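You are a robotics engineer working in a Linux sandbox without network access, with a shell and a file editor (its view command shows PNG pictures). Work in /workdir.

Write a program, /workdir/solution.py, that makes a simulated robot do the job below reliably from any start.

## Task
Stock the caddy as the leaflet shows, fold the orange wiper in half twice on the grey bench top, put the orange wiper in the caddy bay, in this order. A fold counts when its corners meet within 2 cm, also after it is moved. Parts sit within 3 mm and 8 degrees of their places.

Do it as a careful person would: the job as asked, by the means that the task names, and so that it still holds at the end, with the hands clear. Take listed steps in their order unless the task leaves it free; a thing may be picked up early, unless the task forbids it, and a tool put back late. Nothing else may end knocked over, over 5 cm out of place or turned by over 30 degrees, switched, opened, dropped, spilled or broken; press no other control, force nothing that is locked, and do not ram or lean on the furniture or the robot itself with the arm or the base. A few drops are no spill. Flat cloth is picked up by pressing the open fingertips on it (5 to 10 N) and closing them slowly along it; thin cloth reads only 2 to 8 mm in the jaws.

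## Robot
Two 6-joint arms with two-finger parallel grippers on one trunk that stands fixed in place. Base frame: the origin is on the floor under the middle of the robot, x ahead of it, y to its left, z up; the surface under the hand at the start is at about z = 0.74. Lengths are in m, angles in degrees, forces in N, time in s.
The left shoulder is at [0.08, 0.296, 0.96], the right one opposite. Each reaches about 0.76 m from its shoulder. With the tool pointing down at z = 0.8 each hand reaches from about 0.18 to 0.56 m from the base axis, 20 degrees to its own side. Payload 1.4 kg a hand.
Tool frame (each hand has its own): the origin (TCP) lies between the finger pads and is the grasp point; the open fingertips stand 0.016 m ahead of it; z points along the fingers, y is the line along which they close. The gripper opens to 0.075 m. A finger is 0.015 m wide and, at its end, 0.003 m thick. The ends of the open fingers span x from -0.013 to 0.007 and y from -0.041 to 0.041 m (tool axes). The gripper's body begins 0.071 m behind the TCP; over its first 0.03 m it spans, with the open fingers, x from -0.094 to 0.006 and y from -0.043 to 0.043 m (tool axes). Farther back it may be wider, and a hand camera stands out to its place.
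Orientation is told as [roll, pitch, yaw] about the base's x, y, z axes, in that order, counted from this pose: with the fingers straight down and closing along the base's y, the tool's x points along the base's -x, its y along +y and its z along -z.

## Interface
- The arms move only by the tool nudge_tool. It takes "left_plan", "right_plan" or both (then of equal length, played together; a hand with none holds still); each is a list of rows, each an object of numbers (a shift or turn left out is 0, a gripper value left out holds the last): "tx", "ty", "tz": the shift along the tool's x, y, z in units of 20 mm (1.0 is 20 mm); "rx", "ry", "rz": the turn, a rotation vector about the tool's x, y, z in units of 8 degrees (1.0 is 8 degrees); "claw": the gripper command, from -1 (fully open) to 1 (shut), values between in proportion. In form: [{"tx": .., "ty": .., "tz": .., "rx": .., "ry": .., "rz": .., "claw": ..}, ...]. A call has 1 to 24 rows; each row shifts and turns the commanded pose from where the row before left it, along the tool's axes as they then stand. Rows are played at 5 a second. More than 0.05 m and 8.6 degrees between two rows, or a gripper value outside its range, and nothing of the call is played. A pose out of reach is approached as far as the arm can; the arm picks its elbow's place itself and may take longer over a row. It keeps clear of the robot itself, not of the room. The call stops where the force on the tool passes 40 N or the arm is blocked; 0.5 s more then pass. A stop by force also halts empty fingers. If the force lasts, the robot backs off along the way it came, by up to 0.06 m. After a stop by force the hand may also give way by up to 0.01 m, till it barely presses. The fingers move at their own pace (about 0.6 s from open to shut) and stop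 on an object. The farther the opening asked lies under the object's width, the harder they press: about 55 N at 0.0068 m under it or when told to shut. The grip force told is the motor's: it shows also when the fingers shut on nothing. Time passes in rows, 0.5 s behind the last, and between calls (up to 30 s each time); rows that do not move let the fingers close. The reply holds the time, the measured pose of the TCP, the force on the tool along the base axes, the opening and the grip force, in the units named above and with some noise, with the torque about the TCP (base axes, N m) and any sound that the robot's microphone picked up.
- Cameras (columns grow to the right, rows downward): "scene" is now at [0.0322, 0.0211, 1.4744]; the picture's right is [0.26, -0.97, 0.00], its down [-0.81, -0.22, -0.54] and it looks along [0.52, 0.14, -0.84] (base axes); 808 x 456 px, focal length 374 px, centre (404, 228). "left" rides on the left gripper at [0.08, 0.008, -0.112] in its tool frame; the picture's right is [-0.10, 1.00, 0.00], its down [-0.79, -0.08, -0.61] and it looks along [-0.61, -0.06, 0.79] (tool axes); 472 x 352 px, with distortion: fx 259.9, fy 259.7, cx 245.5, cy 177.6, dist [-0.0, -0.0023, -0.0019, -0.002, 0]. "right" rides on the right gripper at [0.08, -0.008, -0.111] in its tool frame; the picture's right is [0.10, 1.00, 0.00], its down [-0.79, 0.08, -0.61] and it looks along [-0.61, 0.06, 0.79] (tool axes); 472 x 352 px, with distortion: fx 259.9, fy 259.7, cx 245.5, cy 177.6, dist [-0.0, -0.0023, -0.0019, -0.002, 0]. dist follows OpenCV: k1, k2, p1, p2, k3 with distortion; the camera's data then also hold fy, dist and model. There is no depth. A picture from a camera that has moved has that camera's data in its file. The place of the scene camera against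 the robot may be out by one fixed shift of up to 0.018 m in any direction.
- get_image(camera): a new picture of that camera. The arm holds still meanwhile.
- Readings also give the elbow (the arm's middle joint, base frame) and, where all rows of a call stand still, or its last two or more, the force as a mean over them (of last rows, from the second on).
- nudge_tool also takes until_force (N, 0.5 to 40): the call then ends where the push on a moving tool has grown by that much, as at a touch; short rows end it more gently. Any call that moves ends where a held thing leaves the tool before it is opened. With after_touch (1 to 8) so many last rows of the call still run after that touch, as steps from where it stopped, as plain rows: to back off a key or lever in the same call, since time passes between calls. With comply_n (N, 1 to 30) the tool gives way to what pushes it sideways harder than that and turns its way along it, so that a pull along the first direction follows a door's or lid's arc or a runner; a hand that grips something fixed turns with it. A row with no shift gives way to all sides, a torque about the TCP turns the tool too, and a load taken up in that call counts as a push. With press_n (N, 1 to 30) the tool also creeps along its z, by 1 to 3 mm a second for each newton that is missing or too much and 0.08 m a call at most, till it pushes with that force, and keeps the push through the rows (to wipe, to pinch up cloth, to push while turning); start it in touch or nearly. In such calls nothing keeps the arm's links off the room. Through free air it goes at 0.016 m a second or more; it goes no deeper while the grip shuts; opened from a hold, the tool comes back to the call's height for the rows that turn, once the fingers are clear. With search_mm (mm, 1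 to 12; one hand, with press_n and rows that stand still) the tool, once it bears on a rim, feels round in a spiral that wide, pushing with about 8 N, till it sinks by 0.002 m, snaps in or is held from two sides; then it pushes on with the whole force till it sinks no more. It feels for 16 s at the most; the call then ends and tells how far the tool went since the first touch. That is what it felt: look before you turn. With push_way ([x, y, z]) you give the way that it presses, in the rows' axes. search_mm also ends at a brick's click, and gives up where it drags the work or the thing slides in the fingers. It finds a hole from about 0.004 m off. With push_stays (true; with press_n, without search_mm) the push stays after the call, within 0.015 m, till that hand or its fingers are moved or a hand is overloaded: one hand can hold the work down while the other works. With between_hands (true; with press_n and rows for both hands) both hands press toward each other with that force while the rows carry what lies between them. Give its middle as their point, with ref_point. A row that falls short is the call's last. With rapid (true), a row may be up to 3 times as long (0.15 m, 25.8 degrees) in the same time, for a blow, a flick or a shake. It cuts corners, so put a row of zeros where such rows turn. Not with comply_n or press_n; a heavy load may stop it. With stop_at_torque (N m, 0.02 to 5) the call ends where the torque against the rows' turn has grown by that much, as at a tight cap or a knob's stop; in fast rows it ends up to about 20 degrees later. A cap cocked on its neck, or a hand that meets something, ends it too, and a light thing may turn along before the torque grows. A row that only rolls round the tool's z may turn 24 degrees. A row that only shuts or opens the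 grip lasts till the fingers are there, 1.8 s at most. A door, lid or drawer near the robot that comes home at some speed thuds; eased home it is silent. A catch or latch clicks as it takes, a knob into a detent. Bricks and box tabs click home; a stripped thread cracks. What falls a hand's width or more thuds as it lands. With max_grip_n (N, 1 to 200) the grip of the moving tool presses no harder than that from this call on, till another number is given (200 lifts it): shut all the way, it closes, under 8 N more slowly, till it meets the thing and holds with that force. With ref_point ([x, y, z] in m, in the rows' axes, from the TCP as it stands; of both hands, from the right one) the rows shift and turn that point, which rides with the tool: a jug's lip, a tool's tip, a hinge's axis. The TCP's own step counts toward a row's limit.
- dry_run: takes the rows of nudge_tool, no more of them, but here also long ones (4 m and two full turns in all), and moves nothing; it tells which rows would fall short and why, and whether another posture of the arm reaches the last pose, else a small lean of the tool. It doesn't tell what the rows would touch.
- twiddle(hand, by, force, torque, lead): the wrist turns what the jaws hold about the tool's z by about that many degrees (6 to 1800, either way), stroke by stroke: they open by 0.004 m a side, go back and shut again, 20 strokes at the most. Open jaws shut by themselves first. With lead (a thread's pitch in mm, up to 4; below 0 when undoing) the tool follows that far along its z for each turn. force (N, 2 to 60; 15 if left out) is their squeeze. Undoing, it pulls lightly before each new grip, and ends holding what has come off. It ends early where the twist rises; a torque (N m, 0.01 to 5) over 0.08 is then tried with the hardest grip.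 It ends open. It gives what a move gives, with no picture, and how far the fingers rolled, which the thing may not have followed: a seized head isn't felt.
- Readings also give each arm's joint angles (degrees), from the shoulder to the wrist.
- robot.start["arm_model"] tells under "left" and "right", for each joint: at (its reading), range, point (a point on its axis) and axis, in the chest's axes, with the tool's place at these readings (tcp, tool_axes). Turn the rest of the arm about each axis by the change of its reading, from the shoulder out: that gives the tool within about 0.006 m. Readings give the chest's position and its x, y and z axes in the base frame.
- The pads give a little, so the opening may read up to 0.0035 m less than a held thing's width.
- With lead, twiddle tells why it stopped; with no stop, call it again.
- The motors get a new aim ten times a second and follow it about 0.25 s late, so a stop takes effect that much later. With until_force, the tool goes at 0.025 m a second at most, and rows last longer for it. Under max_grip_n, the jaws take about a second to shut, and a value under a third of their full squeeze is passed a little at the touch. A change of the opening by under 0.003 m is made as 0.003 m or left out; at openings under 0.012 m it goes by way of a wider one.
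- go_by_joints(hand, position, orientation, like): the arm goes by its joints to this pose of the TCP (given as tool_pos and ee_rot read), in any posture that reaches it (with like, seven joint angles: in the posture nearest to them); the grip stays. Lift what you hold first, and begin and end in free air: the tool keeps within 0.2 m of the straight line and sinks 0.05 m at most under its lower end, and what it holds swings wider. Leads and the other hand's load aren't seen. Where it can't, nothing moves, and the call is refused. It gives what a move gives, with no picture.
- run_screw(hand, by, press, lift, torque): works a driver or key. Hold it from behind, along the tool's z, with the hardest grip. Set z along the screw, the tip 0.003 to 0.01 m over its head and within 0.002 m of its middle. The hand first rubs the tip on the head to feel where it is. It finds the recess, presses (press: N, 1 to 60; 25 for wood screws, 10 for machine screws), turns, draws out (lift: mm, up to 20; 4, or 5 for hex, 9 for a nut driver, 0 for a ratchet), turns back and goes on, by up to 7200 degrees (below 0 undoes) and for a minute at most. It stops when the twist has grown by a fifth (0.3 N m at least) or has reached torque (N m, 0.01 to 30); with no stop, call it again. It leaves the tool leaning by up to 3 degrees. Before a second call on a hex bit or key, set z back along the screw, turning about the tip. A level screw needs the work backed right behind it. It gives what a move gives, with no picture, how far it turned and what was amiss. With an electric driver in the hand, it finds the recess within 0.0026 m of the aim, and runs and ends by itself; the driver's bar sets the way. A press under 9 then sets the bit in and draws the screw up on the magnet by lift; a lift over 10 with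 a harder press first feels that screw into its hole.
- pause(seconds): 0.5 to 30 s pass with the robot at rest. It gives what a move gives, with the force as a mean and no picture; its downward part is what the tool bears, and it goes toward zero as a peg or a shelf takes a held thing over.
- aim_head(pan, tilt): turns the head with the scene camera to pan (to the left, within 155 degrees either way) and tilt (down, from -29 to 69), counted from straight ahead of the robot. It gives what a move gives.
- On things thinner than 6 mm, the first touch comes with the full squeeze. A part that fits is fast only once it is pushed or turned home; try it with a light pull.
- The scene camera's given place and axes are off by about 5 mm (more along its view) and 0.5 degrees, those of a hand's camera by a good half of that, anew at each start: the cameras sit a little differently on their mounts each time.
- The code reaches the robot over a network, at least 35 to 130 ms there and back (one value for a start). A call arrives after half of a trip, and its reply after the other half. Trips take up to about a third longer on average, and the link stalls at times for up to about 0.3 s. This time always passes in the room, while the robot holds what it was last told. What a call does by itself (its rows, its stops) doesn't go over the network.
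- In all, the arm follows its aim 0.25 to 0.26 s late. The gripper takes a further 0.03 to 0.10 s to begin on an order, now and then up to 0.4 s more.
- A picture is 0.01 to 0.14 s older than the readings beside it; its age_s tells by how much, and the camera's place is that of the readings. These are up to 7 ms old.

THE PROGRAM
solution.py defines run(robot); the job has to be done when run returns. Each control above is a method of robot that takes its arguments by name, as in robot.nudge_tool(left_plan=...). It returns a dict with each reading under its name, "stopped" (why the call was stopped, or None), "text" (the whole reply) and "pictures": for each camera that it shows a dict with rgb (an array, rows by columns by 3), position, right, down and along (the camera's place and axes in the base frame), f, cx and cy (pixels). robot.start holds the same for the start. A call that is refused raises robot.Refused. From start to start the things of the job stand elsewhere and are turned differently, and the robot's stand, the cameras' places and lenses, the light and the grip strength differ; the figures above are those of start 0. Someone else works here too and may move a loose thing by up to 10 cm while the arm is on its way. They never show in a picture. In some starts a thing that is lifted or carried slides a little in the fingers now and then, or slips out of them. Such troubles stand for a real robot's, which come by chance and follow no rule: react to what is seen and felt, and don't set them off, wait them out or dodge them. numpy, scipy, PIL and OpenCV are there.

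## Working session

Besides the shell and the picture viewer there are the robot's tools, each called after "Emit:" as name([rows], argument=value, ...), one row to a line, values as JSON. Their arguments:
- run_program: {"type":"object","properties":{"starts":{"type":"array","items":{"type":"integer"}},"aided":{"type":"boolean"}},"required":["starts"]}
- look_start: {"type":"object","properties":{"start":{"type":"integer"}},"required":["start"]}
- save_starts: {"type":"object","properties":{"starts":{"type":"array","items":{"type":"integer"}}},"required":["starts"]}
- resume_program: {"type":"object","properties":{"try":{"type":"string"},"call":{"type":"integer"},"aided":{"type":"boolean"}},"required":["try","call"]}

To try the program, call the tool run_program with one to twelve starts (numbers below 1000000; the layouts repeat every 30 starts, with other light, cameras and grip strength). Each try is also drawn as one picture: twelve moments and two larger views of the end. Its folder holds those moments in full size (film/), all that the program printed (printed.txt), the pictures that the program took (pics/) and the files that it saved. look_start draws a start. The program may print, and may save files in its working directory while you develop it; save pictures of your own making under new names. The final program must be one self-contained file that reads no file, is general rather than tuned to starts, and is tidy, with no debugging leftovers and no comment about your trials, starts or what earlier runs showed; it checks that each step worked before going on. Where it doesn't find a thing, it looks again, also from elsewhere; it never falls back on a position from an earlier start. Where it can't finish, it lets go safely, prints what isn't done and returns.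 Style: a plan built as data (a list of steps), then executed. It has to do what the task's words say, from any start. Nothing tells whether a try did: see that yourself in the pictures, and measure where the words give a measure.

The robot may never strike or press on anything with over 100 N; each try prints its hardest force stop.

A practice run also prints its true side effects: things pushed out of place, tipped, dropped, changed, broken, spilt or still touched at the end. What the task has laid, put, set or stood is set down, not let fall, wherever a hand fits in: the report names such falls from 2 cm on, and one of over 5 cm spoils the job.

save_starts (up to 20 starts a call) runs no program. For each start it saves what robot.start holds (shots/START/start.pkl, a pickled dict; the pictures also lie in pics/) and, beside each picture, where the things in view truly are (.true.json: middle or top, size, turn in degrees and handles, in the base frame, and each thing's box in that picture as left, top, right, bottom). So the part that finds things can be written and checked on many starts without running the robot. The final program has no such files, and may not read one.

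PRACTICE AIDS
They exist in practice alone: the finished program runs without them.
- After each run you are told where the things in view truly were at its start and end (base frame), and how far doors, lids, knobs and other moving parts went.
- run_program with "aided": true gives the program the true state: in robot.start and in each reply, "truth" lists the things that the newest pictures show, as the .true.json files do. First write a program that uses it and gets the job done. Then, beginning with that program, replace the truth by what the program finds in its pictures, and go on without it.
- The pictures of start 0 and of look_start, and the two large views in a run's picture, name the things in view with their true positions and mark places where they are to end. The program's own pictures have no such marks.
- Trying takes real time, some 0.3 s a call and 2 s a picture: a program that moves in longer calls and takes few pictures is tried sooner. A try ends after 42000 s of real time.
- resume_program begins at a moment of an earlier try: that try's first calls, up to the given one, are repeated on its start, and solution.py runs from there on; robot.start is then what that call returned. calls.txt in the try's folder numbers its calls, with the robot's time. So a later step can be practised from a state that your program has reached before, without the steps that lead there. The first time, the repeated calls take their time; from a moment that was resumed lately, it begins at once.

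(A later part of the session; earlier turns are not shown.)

```bash
cd /workdir/dev; cat src/64_spreading.py src/66_folding.py
```

```text
# ---------------------------------------------------------------- spreading the wiper out

SIDE_GAP = 0.04
TIP_DEPTH = 0.019
DIAGONAL = WIPER_SIDE * np.sqrt(2)
# Ways of fingertips that lay cloth out, from hanging free to lying: the distance to go and the height, in lengths of the cloth.
LONG_WAY = [(1.22, 1.1), (1.02, 0.93), (0.79, 0.78), (0.53, 0.53), (0.27, 0.27)]


def working_corner(room):
    """Where the near left corner of the wiper is to lie: beside the caddy, in reach of both hands."""
    return np.array([max(room.front + 0.015, 0.275), min(room.caddy[1, 3] - CADDY_HALF[1] - SIDE_GAP, 0), WIPER_Z])


def pleats_near(room, outline, tip, hem=None, inset=0.011):
    """For some directions, or along a hem, the pleat nearest to a tip that has both fingertips on the cloth."""
    places = Chart(tip - 0.1, tip + 0.1, 0.002).points(WIPER_Z).reshape(-1, 3)
    places[:, 0] = np.maximum(places[:, 0], max(room.front + 0.012, 0.262))
    pinches, inward = [], outline.inward_at(tip)
    headings = inward + np.arange(-75, 90, 30) if hem is None else [heading_of(hem * (hem @ level(inward)))]
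    for way in level(np.array(headings)):
        draw = way * PLEAT_OPENING / 2
        inside = np.minimum(*(WIPER_CHART.read(outline.depth, places + side * draw) for side in (-1, 1)))
        costs = np.linalg.norm(places - tip, axis=1) + 5 * np.maximum(inset - inside, 0)
        pinches.append(Pinch(places[costs.argmin()], way, drift=draw, cost=costs.min() / 0.01))
    return pinches


def gathers_near(room, outline, tip):
    """For some directions the pinch that stands astride a tip and pushes its edges together."""
    offsets = outline.points[np.linalg.norm(outline.points - tip, axis=1) < 0.03] - tip
    pinches = []
    for turn, facing in product((0, -15, 15, -30, 30), (1, -1)):
        ahead, across = level(outline.inward_at(tip) + turn + np.array([0, 90]))
        depth = TIP_DEPTH - 0.004 * facing
        sides = offsets[offsets @ ahead < depth + 0.002] @ across
        place = at_height(tip + (depth - 0.008) * ahead + across * (sides.min() + sides.max()) / 2, BENCH_Z)
        pinches.append(Pinch(place, across, max(np.ptp(sides), 0.02) + 0.016, 0.008 * ahead, facing * ahead,
                             (turn / 12) ** 2, weight=4.5))
    return pinches


def take_tips(rig, room, outline, wanted, pinches_near):
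    """Pinch tips of the outline where a look from close by shows them; tells the heading of the cloth from each hand's own."""
    idle = next((arm.balls for hand, arm in rig.arms.items() if hand not in wanted), None)
    pinches = {hand: pinches_near(room, outline, tip) for hand, tip in wanted.items()}
    holds = choose_holds(room, pinches, idle)
    hover_over(rig, room, holds, 0.06)
    for hand, tip in wanted.items():
        closer = Outline(rig.look(hand), holds[hand].pinch.place)
        near = np.linalg.norm(closer.points - tip, axis=1) < 0.035
        if not near.any():
            raise Trouble("the wiper is not where it was")
        nearest = np.flatnonzero(near)[(closer.points[near] @ level(outline.inward_at(tip))).argmin()]
        dbg('closer', hand, tip[:2], np.round(1e3 * (closer.points[nearest] - tip)[:2]), closer.sure[nearest])  #dbg
        if closer.sure[nearest] and pinches_near is gathers_near:
            pinches[hand] = gathers_near(room, closer, closer.points[nearest])
        elif closer.sure[nearest]:
            pinches[hand] = [pinch.moved(pose_of(closer.points[nearest] - tip)) for pinch in pinches[hand]]
        pinches[hand] = [replace(pinch, facing=level(holds[hand].heading)) for pinch in pinches[hand]
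                         if pinch.facing is None or pinch.facing @ level(holds[hand].heading) > 0]
    holds = choose_holds(room, pinches, idle)
    hover_over(rig, room, holds, 0.03)
    close_on(rig, holds)
    return {hand: outline.inward_at(tip) - holds[hand].heading for hand, tip in wanted.items()}


def take_one_ply(rig, room, hand, heading, choices):
    """Pinch the tip that points toward a heading; again and in other ways while that takes no ply or several."""
    for left, pinches_near in reversed(list(enumerate(reversed(choices)))):
        outline = Outline(rig.look("scene"))
        try:
            twists = take_tips(rig, room, outline, {hand: outline.farthest(heading)}, pinches_near)
            if rig.arms[hand].opening < ONE_PLY or not left:
                return twists
        except Trouble:
            if not left:
                raise
        let_go(rig, room, [hand])


def track_to(end, heading, length, way):
    return np.array([at_height(end - length * back * level(heading), WIPER_Z + length * up) for back, up in way] + [end])


def stretch(rig):
    """Draw the hands apart until the cloth between them is taut."""
    gain = 1
    while gain > 0.011 and span_of(rig) < DIAGONAL - 0.03:
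        before = span_of(rig)
        rig.shift({"right": 0.022 * level(-90)}, step=0.012)
        gain = span_of(rig) - before
        dbg('stretch', round(before, 3), round(gain, 3), [arm.force[1] for arm in rig.arms.values()], [arm.opening for arm in rig.arms.values()])  #dbg


def lay_out(rig, room, twists, end, heading, length):
    """Lift held cloth of a length until it hangs free and draw it out toward a heading, with the hands turned to let it trail.

    The left hand, or else the right one, comes down at the end; two hands keep the cloth taut between them.
    """
    track, both = track_to(end, heading, length, LONG_WAY), len(twists) == 2
    track[0, 2] = max(track[0, 2], WIPER_Z + 0.31)
    aside, axes = {"left": 0 * UP, "right": both * span_of(rig) * level(-90)}, {}
    for hand, twist in twists.items():
        radials = heading_of(track + aside[hand] - arm_root(hand))
        trail, most = heading + 180 + 45 * both * SIDE[hand] * np.cos(np.radians(heading)), 100 - np.ptp(radials) / 2
        axes[hand] = tool_axes(radials.mean() + np.clip(wrapped(trail - twist - radials.mean()), -most, most), 0)
    carry_wiper(rig, room, {hand: track[0] + aside[hand] for hand in twists}, axes)
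    if both:
        stretch(rig)
        aside["right"] = (span_of(rig) - 0.004) * level(-90)
    rig.look('scene'); W('hanging')  #dbg
    lead_wiper(rig, room, {hand: track[1:] + aside[hand] for hand in twists}, axes)


def lay_hem(rig, room, twists, heading):
    """Lay cloth that both hands hold by a hem out flat, away from the robot or toward it, and let go."""
    lay_out(rig, room, twists, working_corner(room) + ([0.29, -0.02, 0.02] if heading == 0 else [0.02, -0.03, 0.015]), heading, 0.255)
    let_go(rig, room)


def unfold(rig, room, heading):
    """Open the cloth corner by corner: what trails behind when it is drawn out is one of its own corners."""
    start, length = working_corner(room) + 0.015 * UP, DIAGONAL - TIP_DEPTH
    for count in range(5):
        twists = take_one_ply(rig, room, "right", heading, (gathers_near, pleats_near))
        lay_out(rig, room, twists, start + [0.12, -0.07 - length, 0], -90, length - 0.02)
        offsets = Outline(rig.look("scene")).points - tips(rig)["right"]
        trailing = offsets[np.linalg.norm(offsets, axis=1).argmax()]
        heading = heading_of(trailing)
        dbg('# drawn', np.linalg.norm(trailing)); W('drawn')  #dbg
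        if np.linalg.norm(trailing) > length - 0.055 - 0.015 * count:
            break
        let_go(rig, room)
    else:
        raise Trouble("the wiper does not fall open")
    twists |= take_one_ply(rig, room, "left", heading, (gathers_near, pleats_near))
    lay_out(rig, room, twists, start + [0.02, -0.03, 0], 180, DIAGONAL / 2)
    let_go(rig, room, ["right"])
    rig.look('scene'); dbg('# triangle'); W('triangle')  #dbg
    twists |= take_one_ply(rig, room, "right", 0, [partial(pleats_near, inset=inset) for inset in (0.02, 0.04, 0.011)])
    lay_hem(rig, room, twists, 0)


def tip_cost(room, corner):
    """How little a tip of the outline promises to be one of the cloth's own corners."""
    return corner.blunt / 0.01 + abs(corner.angle - 90) / 20 + 0.03 / corner.lengths.min() + 5 * (corner.point[0] < room.front)


def rate_hem(room, outline, left, right):
    """How little two tips promise to be the ends of one hem, and the heading that the cloth is best laid out to from them."""
    span = right.point - left.point
    count = (right.index - left.index) % len(outline.points)
    rims = np.split(np.roll(outline.points, -left.index, 0) - left.point, [count])
    near, far = (np.abs(np.cross(rim, unit(span))[:, 2]).max() for rim in rims)
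    cost = min(near, far) / 0.015 + abs(np.linalg.norm(span) - WIPER_SIDE) / 0.02 + tip_cost(room, left) + tip_cost(room, right)
    return cost + (wrapped(heading_of(span) + 90) / 70) ** 4 + 4 * (near < far), 180 * (near < far)


def hem_to_smooth(room, outline):
    """The heading and the ends for the most promising hem that the hands can take, or None."""
    hems = [(*rate_hem(room, outline, *pair), *(corner.point for corner in pair)) for pair in permutations(outline.corners, 2)]
    for cost, heading, left, right in sorted(hems, key=lambda hem: hem[0]):
        dbg('hem cost', round(cost, 1), heading, left, right)  #dbg
        if cost > 11 or outline.area < 0.04:
            return None
        if best_holds(room, {hand: pleats_near(room, outline, tip, right - left) for hand, tip in zip(SIDE, (left, right))})[0]:
            return heading, left, right


def fetch_back(rig, room, outline):
    """Take cloth that lies on the caddy, or where its tips cannot be had, to the free part of the bench."""
    places = outline.middle + np.r_[np.zeros((1, 3)), 0.04 * level(np.arange(0, 360, 60))] + 0.006 * UP
    pleats = [Pinch(place, level(heading), cost=1e3 * np.sum((place - outline.middle) ** 2))
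              for place in places[WIPER_CHART.read(outline.depth, places) > 0.015] for heading in range(0, 180, 30)]
    holds = choose_holds(room, {"right": pleats}, rig.arms["left"].balls)
    hover_over(rig, room, holds, 0.05)
    close_on(rig, holds)
    lay_out(rig, room, {"right": 90 - holds["right"].heading}, working_corner(room) + [0.12, -0.3, 0.015], -90, 0.22)
    let_go(rig, room)


def spread_wiper(rig, room, outline):
    """One go at getting the cloth flat, by the means that its outline and the goes so far suggest."""
    near, hem, goes = near_hem(outline, 0.03), hem_to_smooth(room, outline), room.goes
    holds = near and outline.area > 0.45 * WIPER_SIDE**2 and hem_holds(room, near, edge_gathers)
    if outline.middle[1] > room.caddy[1, 3] - CADDY_HALF[1] or goes[-3:] == ["unfold"] * 3:
        goes.append("fetch")
        fetch_back(rig, room, outline)
    elif holds and goes[-3:] != ["draw back"] * 3:
        goes.append("draw back")
        draw_back(rig, room, near, holds)
    elif hem and goes[-3:] != ["smooth"] * 3:
        goes.append("smooth")
        heading, left, right = hem
        twists = take_tips(rig, room, outline, {"left": left, "right": right}, partial(pleats_near, hem=right - left))
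        lay_hem(rig, room, twists, heading)
    else:
        best = min(outline.corners, key=lambda corner: tip_cost(room, corner), default=None)
        goes.append("unfold")
        unfold(rig, room, heading_of(best.point - outline.middle) if goes[:-1] and best else -125)
# ---------------------------------------------------------------- folding the wiper

HALF_SIDE = WIPER_SIDE / 2
TAUT, SHORT, GATHER_DEPTH = 0.003, 0.016, {1: 0.032, 2: 0.036, 4: 0.044}
# Stations of a held edge: how far it is inward of its place, and how high.
DRAWING = [(0.292, 0.303), (0.231, 0.256), (0.165, 0.216), (0.099, 0.161), (0.05, 0.099), (0.017, 0.047), (0, 0.008)]
HALF_DRAWING = [(0.09, 0.15), (0.085, 0.105), (0.065, 0.085), (0.04, 0.062), (0.02, 0.04), (0.006, 0.022), (0, 0.008)]
TRAILING = [(0.215, 0.165), (0.19, 0.128), (0.15, 0.112), (0.11, 0.095), (0.07, 0.068), (0.03, 0.035), (0, 0.012)]
FLIPPING = [[(0.24, 0.045), (0.205, 0.078), (0.155, 0.095), (0.105, 0.085)], [(0.065, 0.058)], [(0.03, 0.036), (0.01, 0.024), (0, 0.012)]]
END_GAP = 0.02


@dataclass
class Hem:
    """An edge of the wiper with a corner for each hand. The cloth lies ahead of it, or behind it if it is mirrored."""

    corners: dict
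    mirrored: bool = False

    @classmethod
    def near(cls, outline, heading=180):
        """The side of a four-sided outline that faces a heading."""
        return cls({hand: outline.frame[(outline.frame @ level(heading - 45 * side)).argmax()] for hand, side in SIDE.items()})

    @classmethod
    def running(cls, corner, heading, length, mirrored=False):
        return cls({"left": corner, "right": corner + length * level(heading)}, mirrored)

    @property
    def middle(self):
        return np.mean(list(self.corners.values()), 0)

    @property
    def length(self):
        return np.linalg.norm(self.corners["right"] - self.corners["left"])

    @property
    def along(self):
        return unit(self.corners["right"] - self.corners["left"])

    @property
    def inward(self):
        return np.cross(UP, self.along) * (-1 if self.mirrored else 1)


def smooth_hem(outline, far, depth, within):
    """The near or far hem, if it has its full length and the cloth lies smooth for a depth behind it."""
    for left, right in permutations(outline.corners, 2):
        hem = Hem({"left": left.point, "right": right.point}, far)
        offsets = (outline.points[outline.sure] - hem.middle) @ np.c_[hem.along, hem.inward]
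        along, inward = offsets[offsets[:, 1] < depth].T
        flaws = [abs(hem.length - WIPER_SIDE), left.blunt, right.blunt, np.abs(np.minimum(HALF_SIDE - np.abs(along), inward)).max()]
        if hem.along[1] < -0.75 and max(flaws) < 0.1: dbg('hem', far, np.round(flaws, 3), round(outline.area / WIPER_SIDE**2, 2))  #dbg
        if hem.along[1] < -0.75 and max(flaws) < within:
            return hem


def near_hem(outline, within=0.02):
    return smooth_hem(outline, False, 0.04, within)


def far_hem(outline):
    return smooth_hem(outline, True, 0.07, 0.014)


def edge_gathers(hem, hand, plies=1, gap=0.006):
    """Pinches that take all plies of an edge near a corner: one fingertip pins them, the other sweeps along the bench."""
    opening, inside = GATHER_DEPTH[plies] + 0.008, SIDE[hand] * hem.along
    place = at_height(hem.corners[hand] + (opening / 2 - 0.008) * hem.inward, BENCH_Z + 0.0005 + 0.0008 * plies)
    return [Pinch(place + (gap + more) * inside, hem.inward, opening, hem.inward * opening / 2, facing * inside, rise=0.0024 * plies - 0.001, weight=4.5)
            for facing, more in ((1, 0), (-1, 0.015))]


def middle_pleats(line, hand):
    """Pleats that raise the end of a line across the cloth."""
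    inside = SIDE[hand] * line.along
    return [Pinch(line.corners[hand] + gap * inside, level(heading_of(line.inward) + turn), facing=facing * inside, cost=(turn / 10) ** 2)
            for facing, gap in ((1, 0.01), (-1, 0.024)) for turn in (0, -15, 15, -30, 30) if facing == SIDE[hand]]


def hem_holds(room, hem, pinches_at):
    """Holds for both hands at the ends of an edge, or None."""
    if hem is None or min(corner[0] for corner in hem.corners.values()) < room.front + 0.008:
        return None
    holds, cost = best_holds(room, {hand: pinches_at(hem, hand) for hand in SIDE})
    dbg('chosen', cost, holds and [(round(h.heading), h.lean) for h in holds.values()])  #dbg
    return holds if cost < 40 else None


def middle_line(room, outline):
    """The line across the middle of the open cloth and the holds for its ends; or None."""
    near, far = near_hem(outline), far_hem(outline)
    if near and far:
        middle = Hem({hand: (near.corners[hand] + far.corners[hand]) / 2 - 0.004 * near.inward for hand in SIDE})
        holds = hem_holds(room, middle, middle_pleats)
        return holds and (middle, holds)


def lies_flat(room, outline):
    """Whether the cloth lies open and square, where the hands can take it."""
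    return bool(outline.area > 0.88 * WIPER_SIDE**2 and middle_line(room, outline))


def lies_halved(room, outline):
    return bool(outline.misfit(HALF_SIDE, WIPER_SIDE) < 0.022 and Hem.near(outline).length > 1.5 * HALF_SIDE)


def lies_quartered(room, outline):
    return bool(outline.misfit(HALF_SIDE, HALF_SIDE) < 0.035 and hem_holds(room, Hem.near(outline), partial(edge_gathers, plies=4)))


def lies_in_bay(room, outline):
    offsets = carry(np.linalg.inv(room.caddy), outline.points) - BAY_MIDDLE
    return outline.misfit(HALF_SIDE, HALF_SIDE) < 0.025 and np.abs(offsets[:, :2]).max() < BAY_HALF + 0.008


def corner_offsets(outline, hem, corner, depth, within=0.025):
    """How far inward of a hem's expected corner its edge and, for a depth, its side show; None for what is hidden."""
    offsets = (outline.points[outline.sure] - hem.corners[corner]) @ np.c_[hem.inward, SIDE[corner] * hem.along]
    found = [None, None]
    for axis, last in enumerate((0.075, depth)):
        run = offsets[:, 1 - axis] - (found[0] or 0)
        near = (np.abs(offsets[:, axis]) < within) & (run > 0.006) & (run < last)
        if near.sum() > 10:
            found[axis] = np.median(offsets[near, axis])
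    dbg('edge off', corner, found)  #dbg
    return found


def sight_edge(rig, edge, within=0.025, depth=0.045):
    """The edge with its corners where the hands' cameras show them."""
    corners = {}
    for hand, corner in edge.corners.items():
        across, along = corner_offsets(Outline(rig.look(hand), corner), edge, hand, depth, within)
        corners[hand] = corner + (across or 0) * edge.inward + (along or 0) * SIDE[hand] * edge.along
    return replace(edge, corners=corners)


def take_hem(rig, room, hem, holds, sighted=True):
    """Take an edge, sighted again from close by; tells the holds and how far each lies along it from its middle, and inward."""
    if holds is None:
        raise Trouble("the hands cannot take the wiper where it lies")
    hover_over(rig, room, holds, 0.04)
    seen = sight_edge(rig, hem) if sighted else hem
    holds = close_on(rig, {hand: hold.moved(pose_of(seen.corners[hand] - hem.corners[hand])) for hand, hold in holds.items()})
    offsets = {hand: (hold.pinch.at(0) - seen.middle) @ np.c_[seen.along, seen.inward] for hand, hold in holds.items()}
    return holds, {hand: offset - [SIDE[hand] * TAUT, 0] for hand, offset in offsets.items()}


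def hinged(along):
    """The stiffness of hands that turn most easily about an edge."""
    return np.r_[6 - 5.5 * along[:2] ** 2, 3]


def tracks_over(place, offsets, stations):
    """Ways for both hands through stations: distances inward of their places on an edge, and heights."""
    return {hand: place.middle + offset @ [place.along, place.inward] + np.asarray(stations) @ [place.inward, UP] for hand, offset in offsets.items()}


def hang_and_lay(rig, room, hem, holds, offsets, place, stations):
    """Lift a held edge to the first station over a place and go through the others; tells the hands' axes for that place."""
    turn = turn_about_z(wrapped(heading_of(place.along) - heading_of(hem.along)))
    axes, tracks = {hand: hold.moved(turn).axes for hand, hold in holds.items()}, tracks_over(place, offsets, stations)
    carry_wiper(rig, room, {hand: track[0] for hand, track in tracks.items()}, axes, stiffness=hinged(unit(hem.along + place.along)))
    rig.look('scene'); FE('hanging')  #dbg
    lead_wiper(rig, room, {hand: track[1:] for hand, track in tracks.items()}, axes, stiffness=hinged(place.along))
    return axes


def open_along(rig, way, weight, opening=0.04, hands=SIDE):
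    """Open the hands while they move along a way by half of their opening, and lift them."""
    [rig.look(hand) for hand in hands]; FE('down')  #dbg
    openings = line(0.003, opening, 8)
    rig.press({hand: [shifted(rig.arms[hand].pose, each / 2 * way) for each in openings] for hand in hands},
              dict.fromkeys(hands, [weight * (0.7 * way - UP)] * len(openings)), dict.fromkeys(hands, openings))
    lift_off(rig, dict.fromkeys(hands, weight), 0.045)


def draw_back(rig, room, near, holds):
    """Hang the open cloth from its near hem and lay it out toward the robot."""
    place = Hem.running(working_corner(room) + [0.006, 0.015, 0], -92, WIPER_SIDE)
    holds, offsets = take_hem(rig, room, near, holds)
    axes = hang_and_lay(rig, room, near, holds, offsets, place, DRAWING)
    ends = tracks_over(place, offsets, [0, BENCH_Z - WIPER_Z])
    touch_down(rig, {hand: at_tip(end, axes[hand]) for hand, end in ends.items()}, dict.fromkeys(SIDE, 3.0))
    open_along(rig, -place.inward, 3.0)


def fold_first(rig, room, outline):
    """Lift the cloth by its middle line until the halves hang, and lay them down with their corners toward the robot."""
    middle, holds = middle_line(room, outline)
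    place = Hem.running(working_corner(room) + [0.15, -0.005, 0], -90, WIPER_SIDE, mirrored=True)
    holds, offsets = take_hem(rig, room, middle, holds, sighted=False)
    hang_and_lay(rig, room, middle, holds, offsets, place, TRAILING)
    open_along(rig, -place.inward, 0.0)


def sight_corner(rig, hand, hem, corner, within=0.025, depth=0.045):
    """The edge moved to where a hand's camera shows one of its corners."""
    across, along = corner_offsets(Outline(rig.look(hand), hem.corners[corner]), hem, corner, depth, within)
    shift = (across or 0) * hem.inward + (along or 0) * SIDE[corner] * hem.along
    return replace(hem, corners={each: point + shift for each, point in hem.corners.items()})


def fold_second(rig, room, outline):
    """Take the corners at the doubled cloth's right end and bring them over onto those at its left end."""
    end, goal = Hem.near(outline, -90), Hem.near(outline, 90)
    holds = choose_holds(room, {"right": edge_gathers(end, "left", 2, END_GAP)[:1]}, rig.arms["left"].balls)
    hover_over(rig, room, holds, 0.04)
    seen = sight_corner(rig, "right", end, "left")
    hold = close_on(rig, {"right": holds["right"].moved(pose_of(seen.middle - end.middle))})["right"]
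    reach = (hold.pinch.at(0) - seen.corners["left"]) @ end.along
    for stations in FLIPPING:
        track = goal.corners["right"] - reach * goal.along + (np.array(stations) + [SHORT, 0]) @ [goal.inward, UP]
        lead_wiper(rig, room, {"right": track}, {"right": hold.axes}, stiffness=hinged(goal.along), step=0.02, rest=2)
        rig.look('scene'); W('flip')  #dbg
        if stations is not FLIPPING[-1]:
            goal = sight_corner(rig, "right", goal, "right", 0.025, 0.03)
    rig.settle({"right": at_tip(track[-1], rig.arms["right"].pose[:3, :3])}, within=0.003, tries=1)
    dbg('aims', goal.corners["right"], track[-1], tips(rig))  #dbg
    open_along(rig, -goal.inward, 0.0, hands=["right"])


def stow_wiper(rig, room, outline):
    """Hang the folded cloth from its near edge and lay it out in the bay, toward the robot."""
    near = Hem.near(outline)
    corner = at_height(carry(room.caddy, BAY_MIDDLE + [-0.082, near.length / 2, 0]), BAY_Z + 0.002)
    place = Hem.running(corner, heading_of(room.caddy[:3, 0]) - 90, near.length)
    holds, offsets = take_hem(rig, room, near, hem_holds(room, near, partial(edge_gathers, plies=4)))
    hang_and_lay(rig, room, near, holds, offsets, place, HALF_DRAWING)
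    open_along(rig, -place.inward, 0.0, 0.03)
```

```bash
cd /workdir/dev; cat sc.py cyc.py full.py | head -70; F='s/np.float64//g; s/array//g; s/^\[[0-9]*s (c[0-9]*) t([0-9]*)[.0-9]*\]/\1/; s/ +/ /g; s/\[ /[/g'; awk '/RESULT drawback True/{f=1} f' ../runs/137_start22/log.txt | grep -vE "track|tips|hem" | sed -E "$F" | cut -c1-200; ls ../runs/137_start22/v* | tail -32 | sed 's/.*\/v//; s/.pkl//' | tr '\n' ' '
```

```text
from lib import *
import sys,glob
# sc.py RUN n1,n2 cols scale : scene crops round the wiper with true corners
ims=[]; S=float(sys.argv[4]); cols=int(sys.argv[3])
for item in sys.argv[2].split(','):
    run,n=item.split(':') if ':' in item else (sys.argv[1],item)
    v=load_view(glob.glob(f'../runs/{run}'+('' if '_' in run else '*')+f'/v{int(n):03d}_*.pkl')[0]); w=v.truth['orange wiper']
    c=v.project(np.array(w['own_corners'])); m=v.project(np.array([w['centre']]))[0].astype(int); R=int(sys.argv[5]) if len(sys.argv)>5 else 70
    im=cv2.getRectSubPix(v.rgb.astype(np.float32),(2*R,2*R),tuple(map(float,m))); im=cv2.resize(im,None,fx=S,fy=S,interpolation=cv2.INTER_CUBIC); im=np.clip(im*1.25,0,255).astype(np.uint8)[...,::-1].copy()
    for k,p in enumerate((c-m+R)*S): cv2.circle(im,tuple(int(x) for x in p),2,[(255,0,0),(0,255,0),(255,255,0),(255,0,255)][k],-1)
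    cv2.putText(im,item,(2,14),0,0.5,(0,255,0)); ims.append(im)
while len(ims)%cols: ims.append(ims[0]*0)
cv2.imwrite('../view/v.png',np.vstack([np.hstack(ims[i:i+cols]) for i in range(0,len(ims),cols)]))
import sys,glob,pickle,re
# cyc.py RUN tag,tag -> RUN:n list of scene views with those survey tags
out=[]
for a in sys.argv[1:]:
    R,tags=a.split(':'); tags=tags.split(',')
    calls={int(m.group(1)):m.group(2) for m in re.finditer(r' c(\d+) t[\d.]+\] # (\w+)',open(f'../runs/{R}/log.txt').read())}
    for f in sorted(glob.glob(f'../runs/{R}/v*_scene.pkl')):
        d=pickle.load(open(f,'rb'))
        if calls.get(d['calls']) in tags: out.append(f"{R}:{int(f.split('/v')[-1][:3])}")
print(','.join(out))
import sys,glob,pickle,numpy as np,cv2
from lib import *
# full.py cols scale RUN:n,n : whole pictures upright with true corners
cols=int(sys.argv[1]); S=float(sys.argv[2]); ims=[]
for a in sys.argv[3:]:
    R,ns=a.split(':'); fs=sorted(glob.glob(f'../runs/{R}*/v*.pkl'))
    for n in ns.split(','):
        if int(n)>=len(fs): continue
        n=max(min(int(n),len(fs)-1),-len(fs)); v=load_view(fs[int(n)]); im=v.rgb; w=v.truth.get('orange wiper'); c=v.project(np.array(w['own_corners'])) if w else []
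        if v.cam=='scene':
            m=v.project(np.array(w['centre'])).astype(int); im=cv2.resize(cv2.getRectSubPix(im,(236,176),tuple(map(float,m))),(472,352),interpolation=cv2.INTER_CUBIC); c=(c-m+[118,88])*2
        else: im=im[::-1,::-1]; c=np.array([471,351])-c if w else []
        im=cv2.resize(np.ascontiguousarray(im),None,fx=S,fy=S,interpolation=cv2.INTER_CUBIC); im=np.clip(im*1.2,0,255).astype(np.uint8)[...,::-1].copy(); cv2.putText(im,fs[int(n)].split('/')[-1][:-4],(2,14),0,0.5,(0,255,0))
        for k,p in enumerate(c): cv2.circle(im,tuple(int(x*S) for x in p),2,[(255,0,0),(0,255,0),(255,255,0),(255,0,255)][k],-1)
        ims.append(im)
while len(ims)%cols: ims.append(ims[0]*0)
cv2.imwrite('../view/v.png',np.vstack([np.hstack(ims[i:i+cols]) for i in range(0,len(ims),cols)]))
c138 RESULT drawback True
c138 chosen 3.0552724108894687 [(-93, 20), (-93, 0)]
c141 touch {'left': (([-0.3, 2.3, -1.6]), ([0.4, 1.4, 8.5])), 'right': (([-1.1, -0.3, -1.1]), ([-0.4, -1.3, 7.7]))}
c146 wiper closed [[0.559, -0.082, 0.741], [0.541, -0.372, 0.746], [0.29, -0.365, 0.743], [0.317, -0.073, 0.741]] 0.85 0.781 sides [0.242 0.291 0.251 0.293]
c146 closed [0.0023, 0.0023]
c148 wiper hanging [[0.216, -0.088, 0.77], [0.209, -0.376, 0.774], [0.197, -0.385, 0.776], [0.213, -0.089, 0.777]] 0.09 0.92 sides [0.008 0.288 0.015 0.296]
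c148 hanging fold1 err [0.0077 0.0151] all 0.2977
c151 wiper down [[0.305, -0.086, 0.741], [0.303, -0.381, 0.741], [0.3, -0.387, 0.744], [0.3, -0.089, 0.741]] 0.47 0.77 sides [0.006 0.295 0.007 0.298]
c151 down fold1 err [0.0058 0.0073] all 0.3011
c155 # fold1 0.0456
c155 wiper # fold1 [[0.308, -0.084, 0.741], [0.304, -0.38, 0.741], [0.3, -0.385, 0.745], [0.303, -0.087, 0.741]] 0.49 0.756 sides [0.006 0.296 0.008 0.298]
c155 # fold1 fold1 err [0.0058 0.0075] all 0.3011
c155 wiper [[0.308, -0.084, 0.741], [0.304, -0.38, 0.741], [0.3, -0.385, 0.745], [0.303, -0.087, 0.741]] 0.49 0.756 sides [0.006 0.296 0.008 0.298]
c155 strip errors (along, out) [([0.308, -0.084], [3.0, 5.0, 0.0]), ([0.304, -0.38], [5.0, 4.0, -4.0])]
c155 misfit [0.1513 0.3011 0.151 0.298 ] 0.0027 -0.0044 0.0033
c155 RESULT fold1 True
c155 chosen 0.0 [(-1, 0, ([0.3095, -0.3697]))]
c157 edge off left [(0.0031703775170275313), (0.00915319979404855)]
c159 touch {'right': (([-0.1, 1.7, 0. ]), ([1.2, -0.2, 8. ]))}
c163 wiper closed [[0.308, -0.084, 0.741], [0.317, -0.343, 0.776], [0.31, -0.347, 0.79], [0.303, -0.087, 0.741]] 0.46 0.79 sides [0.006 0.262 0.016 0.265]
c163 closed [0.003]
c165 wiper flip [[0.308, -0.084, 0.741], [0.31, -0.205, 0.836], [0.303, -0.205, 0.851], [0.303, -0.087, 0.741]] 0.31 0.851 sides [0.006 0.154 0.017 0.161]
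c166 edge off right [(0.0007414750516525173), (0.0053016379583563185)]
c168 wiper flip [[0.308, -0.084, 0.741], [0.317, -0.166, 0.81], [0.311, -0.166, 0.825], [0.303, -0.087, 0.741]] 0.28 0.825 sides [0.006 0.108 0.016 0.116]
c169 edge off right [(0.0005705136409147534), (-2.265917909716571e-07)]
c171 wiper flip [[0.308, -0.084, 0.741], [0.317, -0.102, 0.764], [0.311, -0.101, 0.779], [0.302, -0.087, 0.741]] 0.25 0.779 sides [0.007 0.031 0.016 0.041]
c171 aims [0.301 -0.0866 0.742 ] [0.3208 -0.1026 0.754 ] {'left': ([0.2898, 0.3296, 1.1433]), 'right': ([0.321 , -0.1013, 0.7533])}
c172 wiper down [[0.308, -0.084, 0.741], [0.317, -0.102, 0.764], [0.311, -0.101, 0.779], [0.302, -0.087, 0.741]] 0.25 0.779 sides [0.007 0.031 0.016 0.041]
c172 down fold1 err [0.0067 0.0162] all 0.0417
c176 # fold2 0.0227
c176 wiper # fold2 [[0.308, -0.084, 0.741], [0.314, -0.089, 0.754], [0.31, -0.067, 0.748], [0.301, -0.087, 0.741]] 0.26 0.774 sides [0.008 0.015 0.023 0.023]
c176 # fold2 fold1 err [0.0152 0.023 ] all 0.0232
c176 misfit [0.152 0.1449 0.1533 0.1491] 0.0138 -0.0079 0.0013
c176 chosen 7.077275183091063 [(-91, 10), (89, 50)]
c176 RESULT fold2 True
c176 chosen 7.077275183091063 [(-91, 10), (89, 50)]
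c178 edge off left [(0.003106677838240662), (-0.0013602787379777554)]
c179 edge off right [(0.001266493465751175), (0.017980714184426885)]
c182 touch {'left': (([-0.2, 0.4, 0.7]), ([-0.6, 0.5, 7.6])), 'right': (([0.1, 0.5, 0.3]), ([0. , -0.6, 6.8]))}
c188 wiper closed [[0.326, -0.094, 0.741], [0.336, -0.095, 0.785], [0.335, -0.07, 0.787], [0.346, -0.091, 0.765]] 0.22 0.797 sides [0.031 0.045 0.025 0.032]
c188 closed [0.003, 0.0042]
c190 wiper hanging [[0.349, -0.038, 0.791], [0.404, 0.107, 0.918], [0.403, 0.132, 0.918], [0.403, 0.108, 0.897]] 0.18 0.925 sides [0.188 0.2 0.025 0.032]
c190 hanging fold1 err [0.1883 0.025 ] all 0.219
c193 wiper down [[0.35, -0.039, 0.745], [0.311, 0.111, 0.779], [0.31, 0.136, 0.779], [0.31, 0.112, 0.757]] 0.2 0.79 sides [0.157 0.159 0.025 0.033]
c193 down fold1 err [0.1567 0.025 ] all 0.1827
c197 # stow 0.0218
c197 wiper # stow [[0.35, -0.039, 0.745], [0.28, 0.103, 0.77], [0.285, 0.126, 0.77], [0.286, 0.109, 0.746]] 0.26 0.775 sides [0.161 0.16 0.024 0.029]
c197 # stow fold1 err [0.1603 0.0294] all 0.1791
c197 misfit [0.1417 0.147 0.1382 0.1665] 0.0074 -0.0117 0.0006
c197 RESULT stow True
c197 DONE
029_scene 030_left 031_right 032_left 033_right 034_scene 035_left 036_right 037_scene 038_left 039_right 040_scene 041_left 042_right 043_scene 044_right 045_right 046_scene 047_right 048_scene 049_right 050_scene 051_right 052_scene 053_left 054_right 055_left 056_right 057_scene 058_left 059_right 060_scene 
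```

```bash
cd /workdir/dev; python3 full.py 4 0.85 137_start22:43,45,46,47,48,50,51,52,53,54,55,56,57,58,59,60
```

```text
(no output)
```

View /workdir/view/v.png

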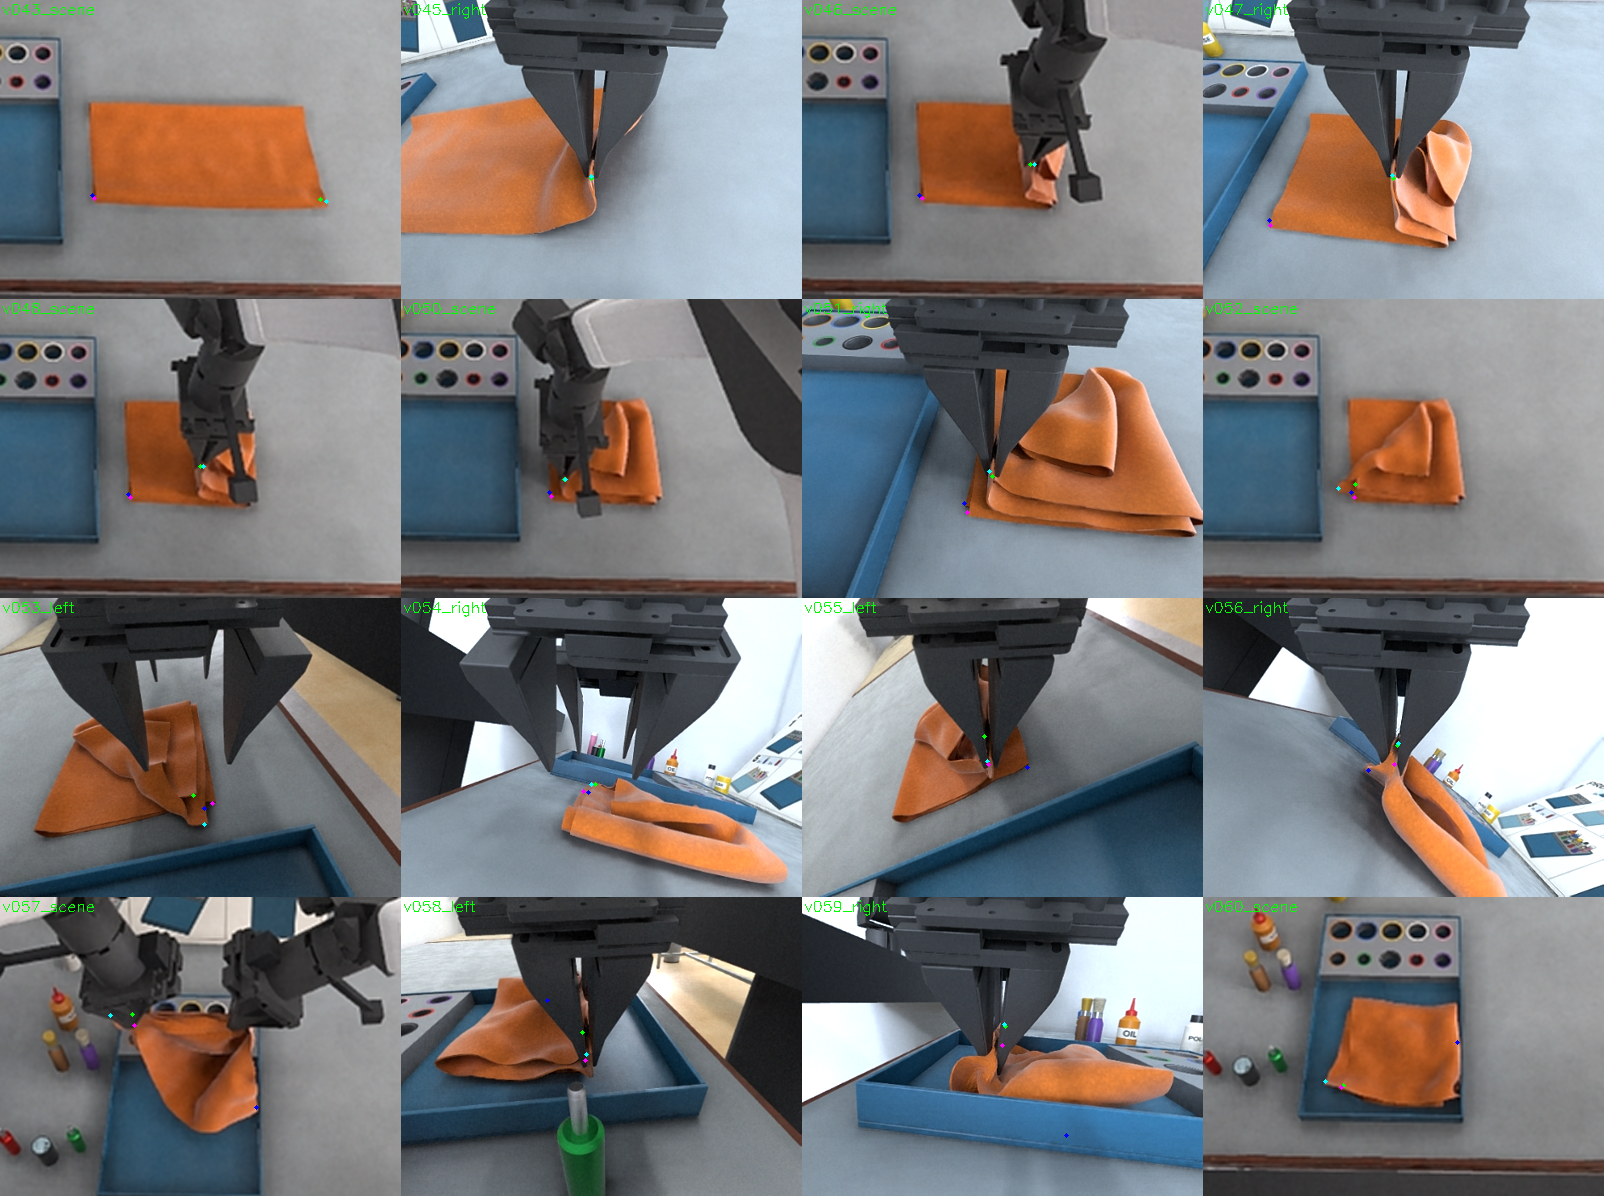

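```bash
cd /workdir/runs; cat ../dev/q11a.txt | tail -42; F='s/np.float64//g; s/array//g; s/^\[[0-9]*s (c[0-9]*) t([0-9]*)[.0-9]*\]/\1/; s/ +/ /g; s/\[ /[/g; s/sides.*//'; for n in 0 10 22 7; do echo == $n; grep -E "wiper (closed|hanging|down|# fold1|# drawback)|strip err|RESULT|chosen|touch" 137_start$n/log.txt | sed -E "$F" | awk '/wiper # drawback/{l=$0} /RESULT drawback True/{f=1; print l} /RESULT fold1/{f=0} f' | grep -v "RESULT" | cut -c1-170 | uniq; done
```

```text
14 brass  r 0.43 ang -151 wall 0.23 z 0.74 ['50/95', '0/9'] 13
2 oil bo r 0.62 ang -55 wall 0.36 z 0.74 ['1/50', '1/8'] 12
3 polish r 0.51 ang 176 wall 0.2 z 0.74 ['0/60', '6/24'] 13
3 bristl r 0.52 ang -140 wall 0.15 z 0.74 ['0/15'] 1
13 loupe r 0.49 ang -171 wall 0.18 z 0.74 ['0/21'] 2
26 swab t r 0.37 ang -139 wall 0.24 z 0.74 ['FAIL'] 1
24 grease r 0.72 ang -80 wall 0.1 z 0.74 ['FAIL'] 0
26 spirit r 0.33 ang -74 wall 0.11 z 0.74 ['5/42', '0/8'] 21
29 grease r 0.39 ang -27 wall 0.26 z 0.74 ['79/140', '7/21'] 8
28 no-go  r 0.43 ang -57 wall 0.33 z 0.744 ['10/18'] 1
26 grease r 0.54 ang 67 wall 0.26 z 0.74 ['32/75', '0/9'] 13
== 0

c264 chosen 4.665352766088232 [(-95, 0), (-95, -5)]
c268 touch {'left': (([-1.9, 0.1, -3.5]), ([-2.1, 0.8, 7.6])), 'right': (([-3.7, -0.7, -2.7]), ([-1.3, -0.3, 11.7]))}
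c273 wiper closed [[0.278, -0.279, 0.741], [0.503, -0.287, 0.741], [0.532, 0.006, 0.741], [0.285, 0.012, 0.741]] 0.81 0.78 
c275 wiper hanging [[0.218, -0.305, 0.805], [0.218, -0.295, 0.781], [0.211, -0.001, 0.773], [0.212, -0.015, 0.78]] 0.09 0.921 
c278 wiper down [[0.328, -0.303, 0.741], [0.311, -0.293, 0.751], [0.306, 0.002, 0.745], [0.309, -0.012, 0.744]] 0.46 0.769 
c282 wiper # fold1 [[0.328, -0.302, 0.741], [0.311, -0.293, 0.75], [0.305, 0.002, 0.746], [0.309, -0.012, 0.745]] 0.5 0.758 
c282 strip errors (along, out) [([0.328, -0.302], [10.0, -17.0, -9.0]), ([0.309, -0.012], [14.0, -3.0, -1.0])]
== 10

c304 chosen 3.6592601018363995 [(-90, 30), (-90, 0)]
c309 touch {'left': (([-1.3, 0.7, -2.5]), ([-2.7, 0.8, 9.9])), 'right': (([-1. , -1.5, -1.4]), ([-0.8, 0. , 8.6]))}
c314 wiper closed [[0.591, -0.361, 0.746], [0.339, -0.359, 0.742], [0.352, -0.066, 0.741], [0.585, -0.065, 0.741]] 0.86 0.776 
c316 wiper hanging [[0.261, -0.382, 0.787], [0.257, -0.38, 0.768], [0.254, -0.087, 0.761], [0.251, -0.093, 0.789]] 0.09 0.918 
c319 wiper down [[0.36, -0.382, 0.741], [0.329, -0.382, 0.743], [0.33, -0.085, 0.741], [0.37, -0.087, 0.745]] 0.52 0.767 
c323 wiper # fold1 [[0.36, -0.381, 0.741], [0.331, -0.381, 0.744], [0.331, -0.085, 0.741], [0.37, -0.087, 0.746]] 0.54 0.756 
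c323 strip errors (along, out) [([0.36, -0.381], [0.0, 29.0, -3.0]), ([0.37, -0.087], [-1.0, 39.0, 5.0])]
== 22

c138 chosen 3.0552724108894687 [(-93, 20), (-93, 0)]
c141 touch {'left': (([-0.3, 2.3, -1.6]), ([0.4, 1.4, 8.5])), 'right': (([-1.1, -0.3, -1.1]), ([-0.4, -1.3, 7.7]))}
c146 wiper closed [[0.559, -0.082, 0.741], [0.541, -0.372, 0.746], [0.29, -0.365, 0.743], [0.317, -0.073, 0.741]] 0.85 0.781 
c148 wiper hanging [[0.216, -0.088, 0.77], [0.209, -0.376, 0.774], [0.197, -0.385, 0.776], [0.213, -0.089, 0.777]] 0.09 0.92 
c151 wiper down [[0.305, -0.086, 0.741], [0.303, -0.381, 0.741], [0.3, -0.387, 0.744], [0.3, -0.089, 0.741]] 0.47 0.77 
c155 wiper # fold1 [[0.308, -0.084, 0.741], [0.304, -0.38, 0.741], [0.3, -0.385, 0.745], [0.303, -0.087, 0.741]] 0.49 0.756 
c155 strip errors (along, out) [([0.308, -0.084], [3.0, 5.0, 0.0]), ([0.304, -0.38], [5.0, 4.0, -4.0])]
== 7

c151 chosen 4.345529671155004 [(-95, 0), (-95, 0)]
c156 touch {'left': (([-1.8, 0.4, -1.9]), ([0.4, -1.3, 8.9])), 'right': (([-1.9, -1.1, -2.1]), ([-0.2, -1.3, 9. ]))}
c161 wiper closed [[0.541, -0.296, 0.742], [0.562, -0.004, 0.742], [0.308, 0.016, 0.747], [0.286, -0.275, 0.747]] 0.88 0.778 
c163 wiper hanging [[0.204, -0.29, 0.773], [0.213, -0.009, 0.771], [0.205, -0.002, 0.769], [0.193, -0.29, 0.776]] 0.08 0.919 
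c166 wiper down [[0.301, -0.291, 0.741], [0.313, 0.006, 0.741], [0.308, 0.002, 0.749], [0.302, -0.286, 0.756]] 0.46 0.772 
c170 wiper # fold1 [[0.301, -0.29, 0.741], [0.313, 0.006, 0.741], [0.307, 0.003, 0.749], [0.302, -0.285, 0.757]] 0.51 0.757 
c170 strip errors (along, out) [([0.301, -0.29], [-5.0, -1.0, -16.0]), ([0.313, 0.006], [3.0, 6.0, -8.0])]
```

```bash
cd /workdir/runs; F='s/np.float64//g; s/array//g; s/^\[[0-9]*s (c[0-9]*) t([0-9]*)[.0-9]*\]/\1/; s/ +/ /g; s/\[ /[/g'; for a in 0:81 0:264 10:304 22:138 7:151; do n=${a%:*}; c=${a#*:}; echo == $a; grep -E " c$c t" 137_start$n/log.txt | grep -E "wiper|hem " | sed -E "$F" | uniq | cut -c1-200 | head -4; grep -E "^c($((c+3))|$((c+4))|$((c+5))) " 137_start$n/moves.txt | sed -E "$F" | cut -c1-50 | tail -2; done; cd ../dev; python3 - <<'EOF'
import glob,pickle
out=[]
for n,c in ((0,81),(0,264),(10,304),(22,138),(7,151)):
    for f in sorted(glob.glob(f'../runs/137_start{n}/v*_scene.pkl')):
        if pickle.load(open(f,'rb'))['calls']==c: out.append(f"137_start{n}:{int(f.split('/v')[-1][:3])}")
print(','.join(out))
import os; os.system(f"python3 sc.py x {','.join(out)} 5 1.7 95")
EOF
```

```text
== 0:81
c81 wiper # spread [[0.61, -0.292, 0.741], [0.584, -0.024, 0.741], [0.291, -0.052, 0.741], [0.334, -0.346, 0.743]] 0.94 0.758 sides [0.281 0.269 0.294 0.297]
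c81 hem False [0.008 0.002 0.004 0.007] 0.98
c81 hem True [0.013 0. 0.005 0.013] 0.98
c81 hem False [0.008 0.002 0.004 0.007] 0.98
c86 t170.6 left at [0.4278 -0.0553 0.7556] off [-0
c86 t170.6 right at [0.4615 -0.3131 0.7561] off [-
== 0:264
c264 wiper # spread [[0.264, -0.272, 0.741], [0.52, -0.284, 0.741], [0.545, 0.008, 0.741], [0.275, 0.014, 0.741]] 0.88 0.762 sides [0.286 0.256 0.293 0.27 ]
c264 hem False [0.003 0.004 0.003 0.017] 0.91
c264 hem True [0. 0.001 0.003 0.005] 0.91
c264 hem False [0.003 0.004 0.003 0.017] 0.91
c269 t502.2 left at [0.3993 -0.0098 0.7546] off [0
c269 t502.2 right at [0.3748 -0.2695 0.7558] off [
== 10:304
c304 wiper # spread [[0.611, -0.358, 0.746], [0.332, -0.354, 0.741], [0.353, -0.066, 0.741], [0.595, -0.067, 0.741]] 0.91 0.758 sides [0.291 0.279 0.289 0.242]
c304 hem False [0.004 0.002 0.002 0.017] 0.93
c304 hem True [0.006 0.005 0. 0.005] 0.93
c304 hem False [0.004 0.002 0.002 0.017] 0.93
c309 t568.5 left at [0.4718 -0.0791 0.7569] off [-
c309 t568.5 right at [0.4736 -0.347 0.7566] off [-
== 22:138
c138 wiper # spread [[0.575, -0.087, 0.741], [0.561, -0.368, 0.744], [0.292, -0.366, 0.75], [0.312, -0.074, 0.741]] 0.92 0.757 sides [0.263 0.281 0.269 0.293]
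c138 hem False [0. 0.002 0.005 0.008] 0.94
c138 hem True [0.014 0.004 0.001 0.007] 0.94
c138 hem False [0. 0.002 0.005 0.008] 0.94
c143 t287.5 left at [0.4264 -0.0914 0.7573] off [-
c143 t287.5 right at [0.4114 -0.3492 0.757 ] off [
== 7:151
c151 wiper # spread [[0.56, -0.297, 0.742], [0.58, -0.007, 0.741], [0.296, 0.015, 0.741], [0.266, -0.274, 0.747]] 0.98 0.755 sides [0.295 0.291 0.285 0.291]
c151 hem False [0.008 0. 0.002 0.007] 1.03
c151 hem True [0.001 0.003 0.004 0.006] 1.03
c151 hem False [0.008 0. 0.002 0.007] 1.03
c156 t296.1 left at [0.4309 -0.0159 0.7561] off [-
c156 t296.1 right at [0.4079 -0.2778 0.7559] off [
137_start0:20,137_start0:72,137_start10:85,137_start22:37,137_start7:42
```

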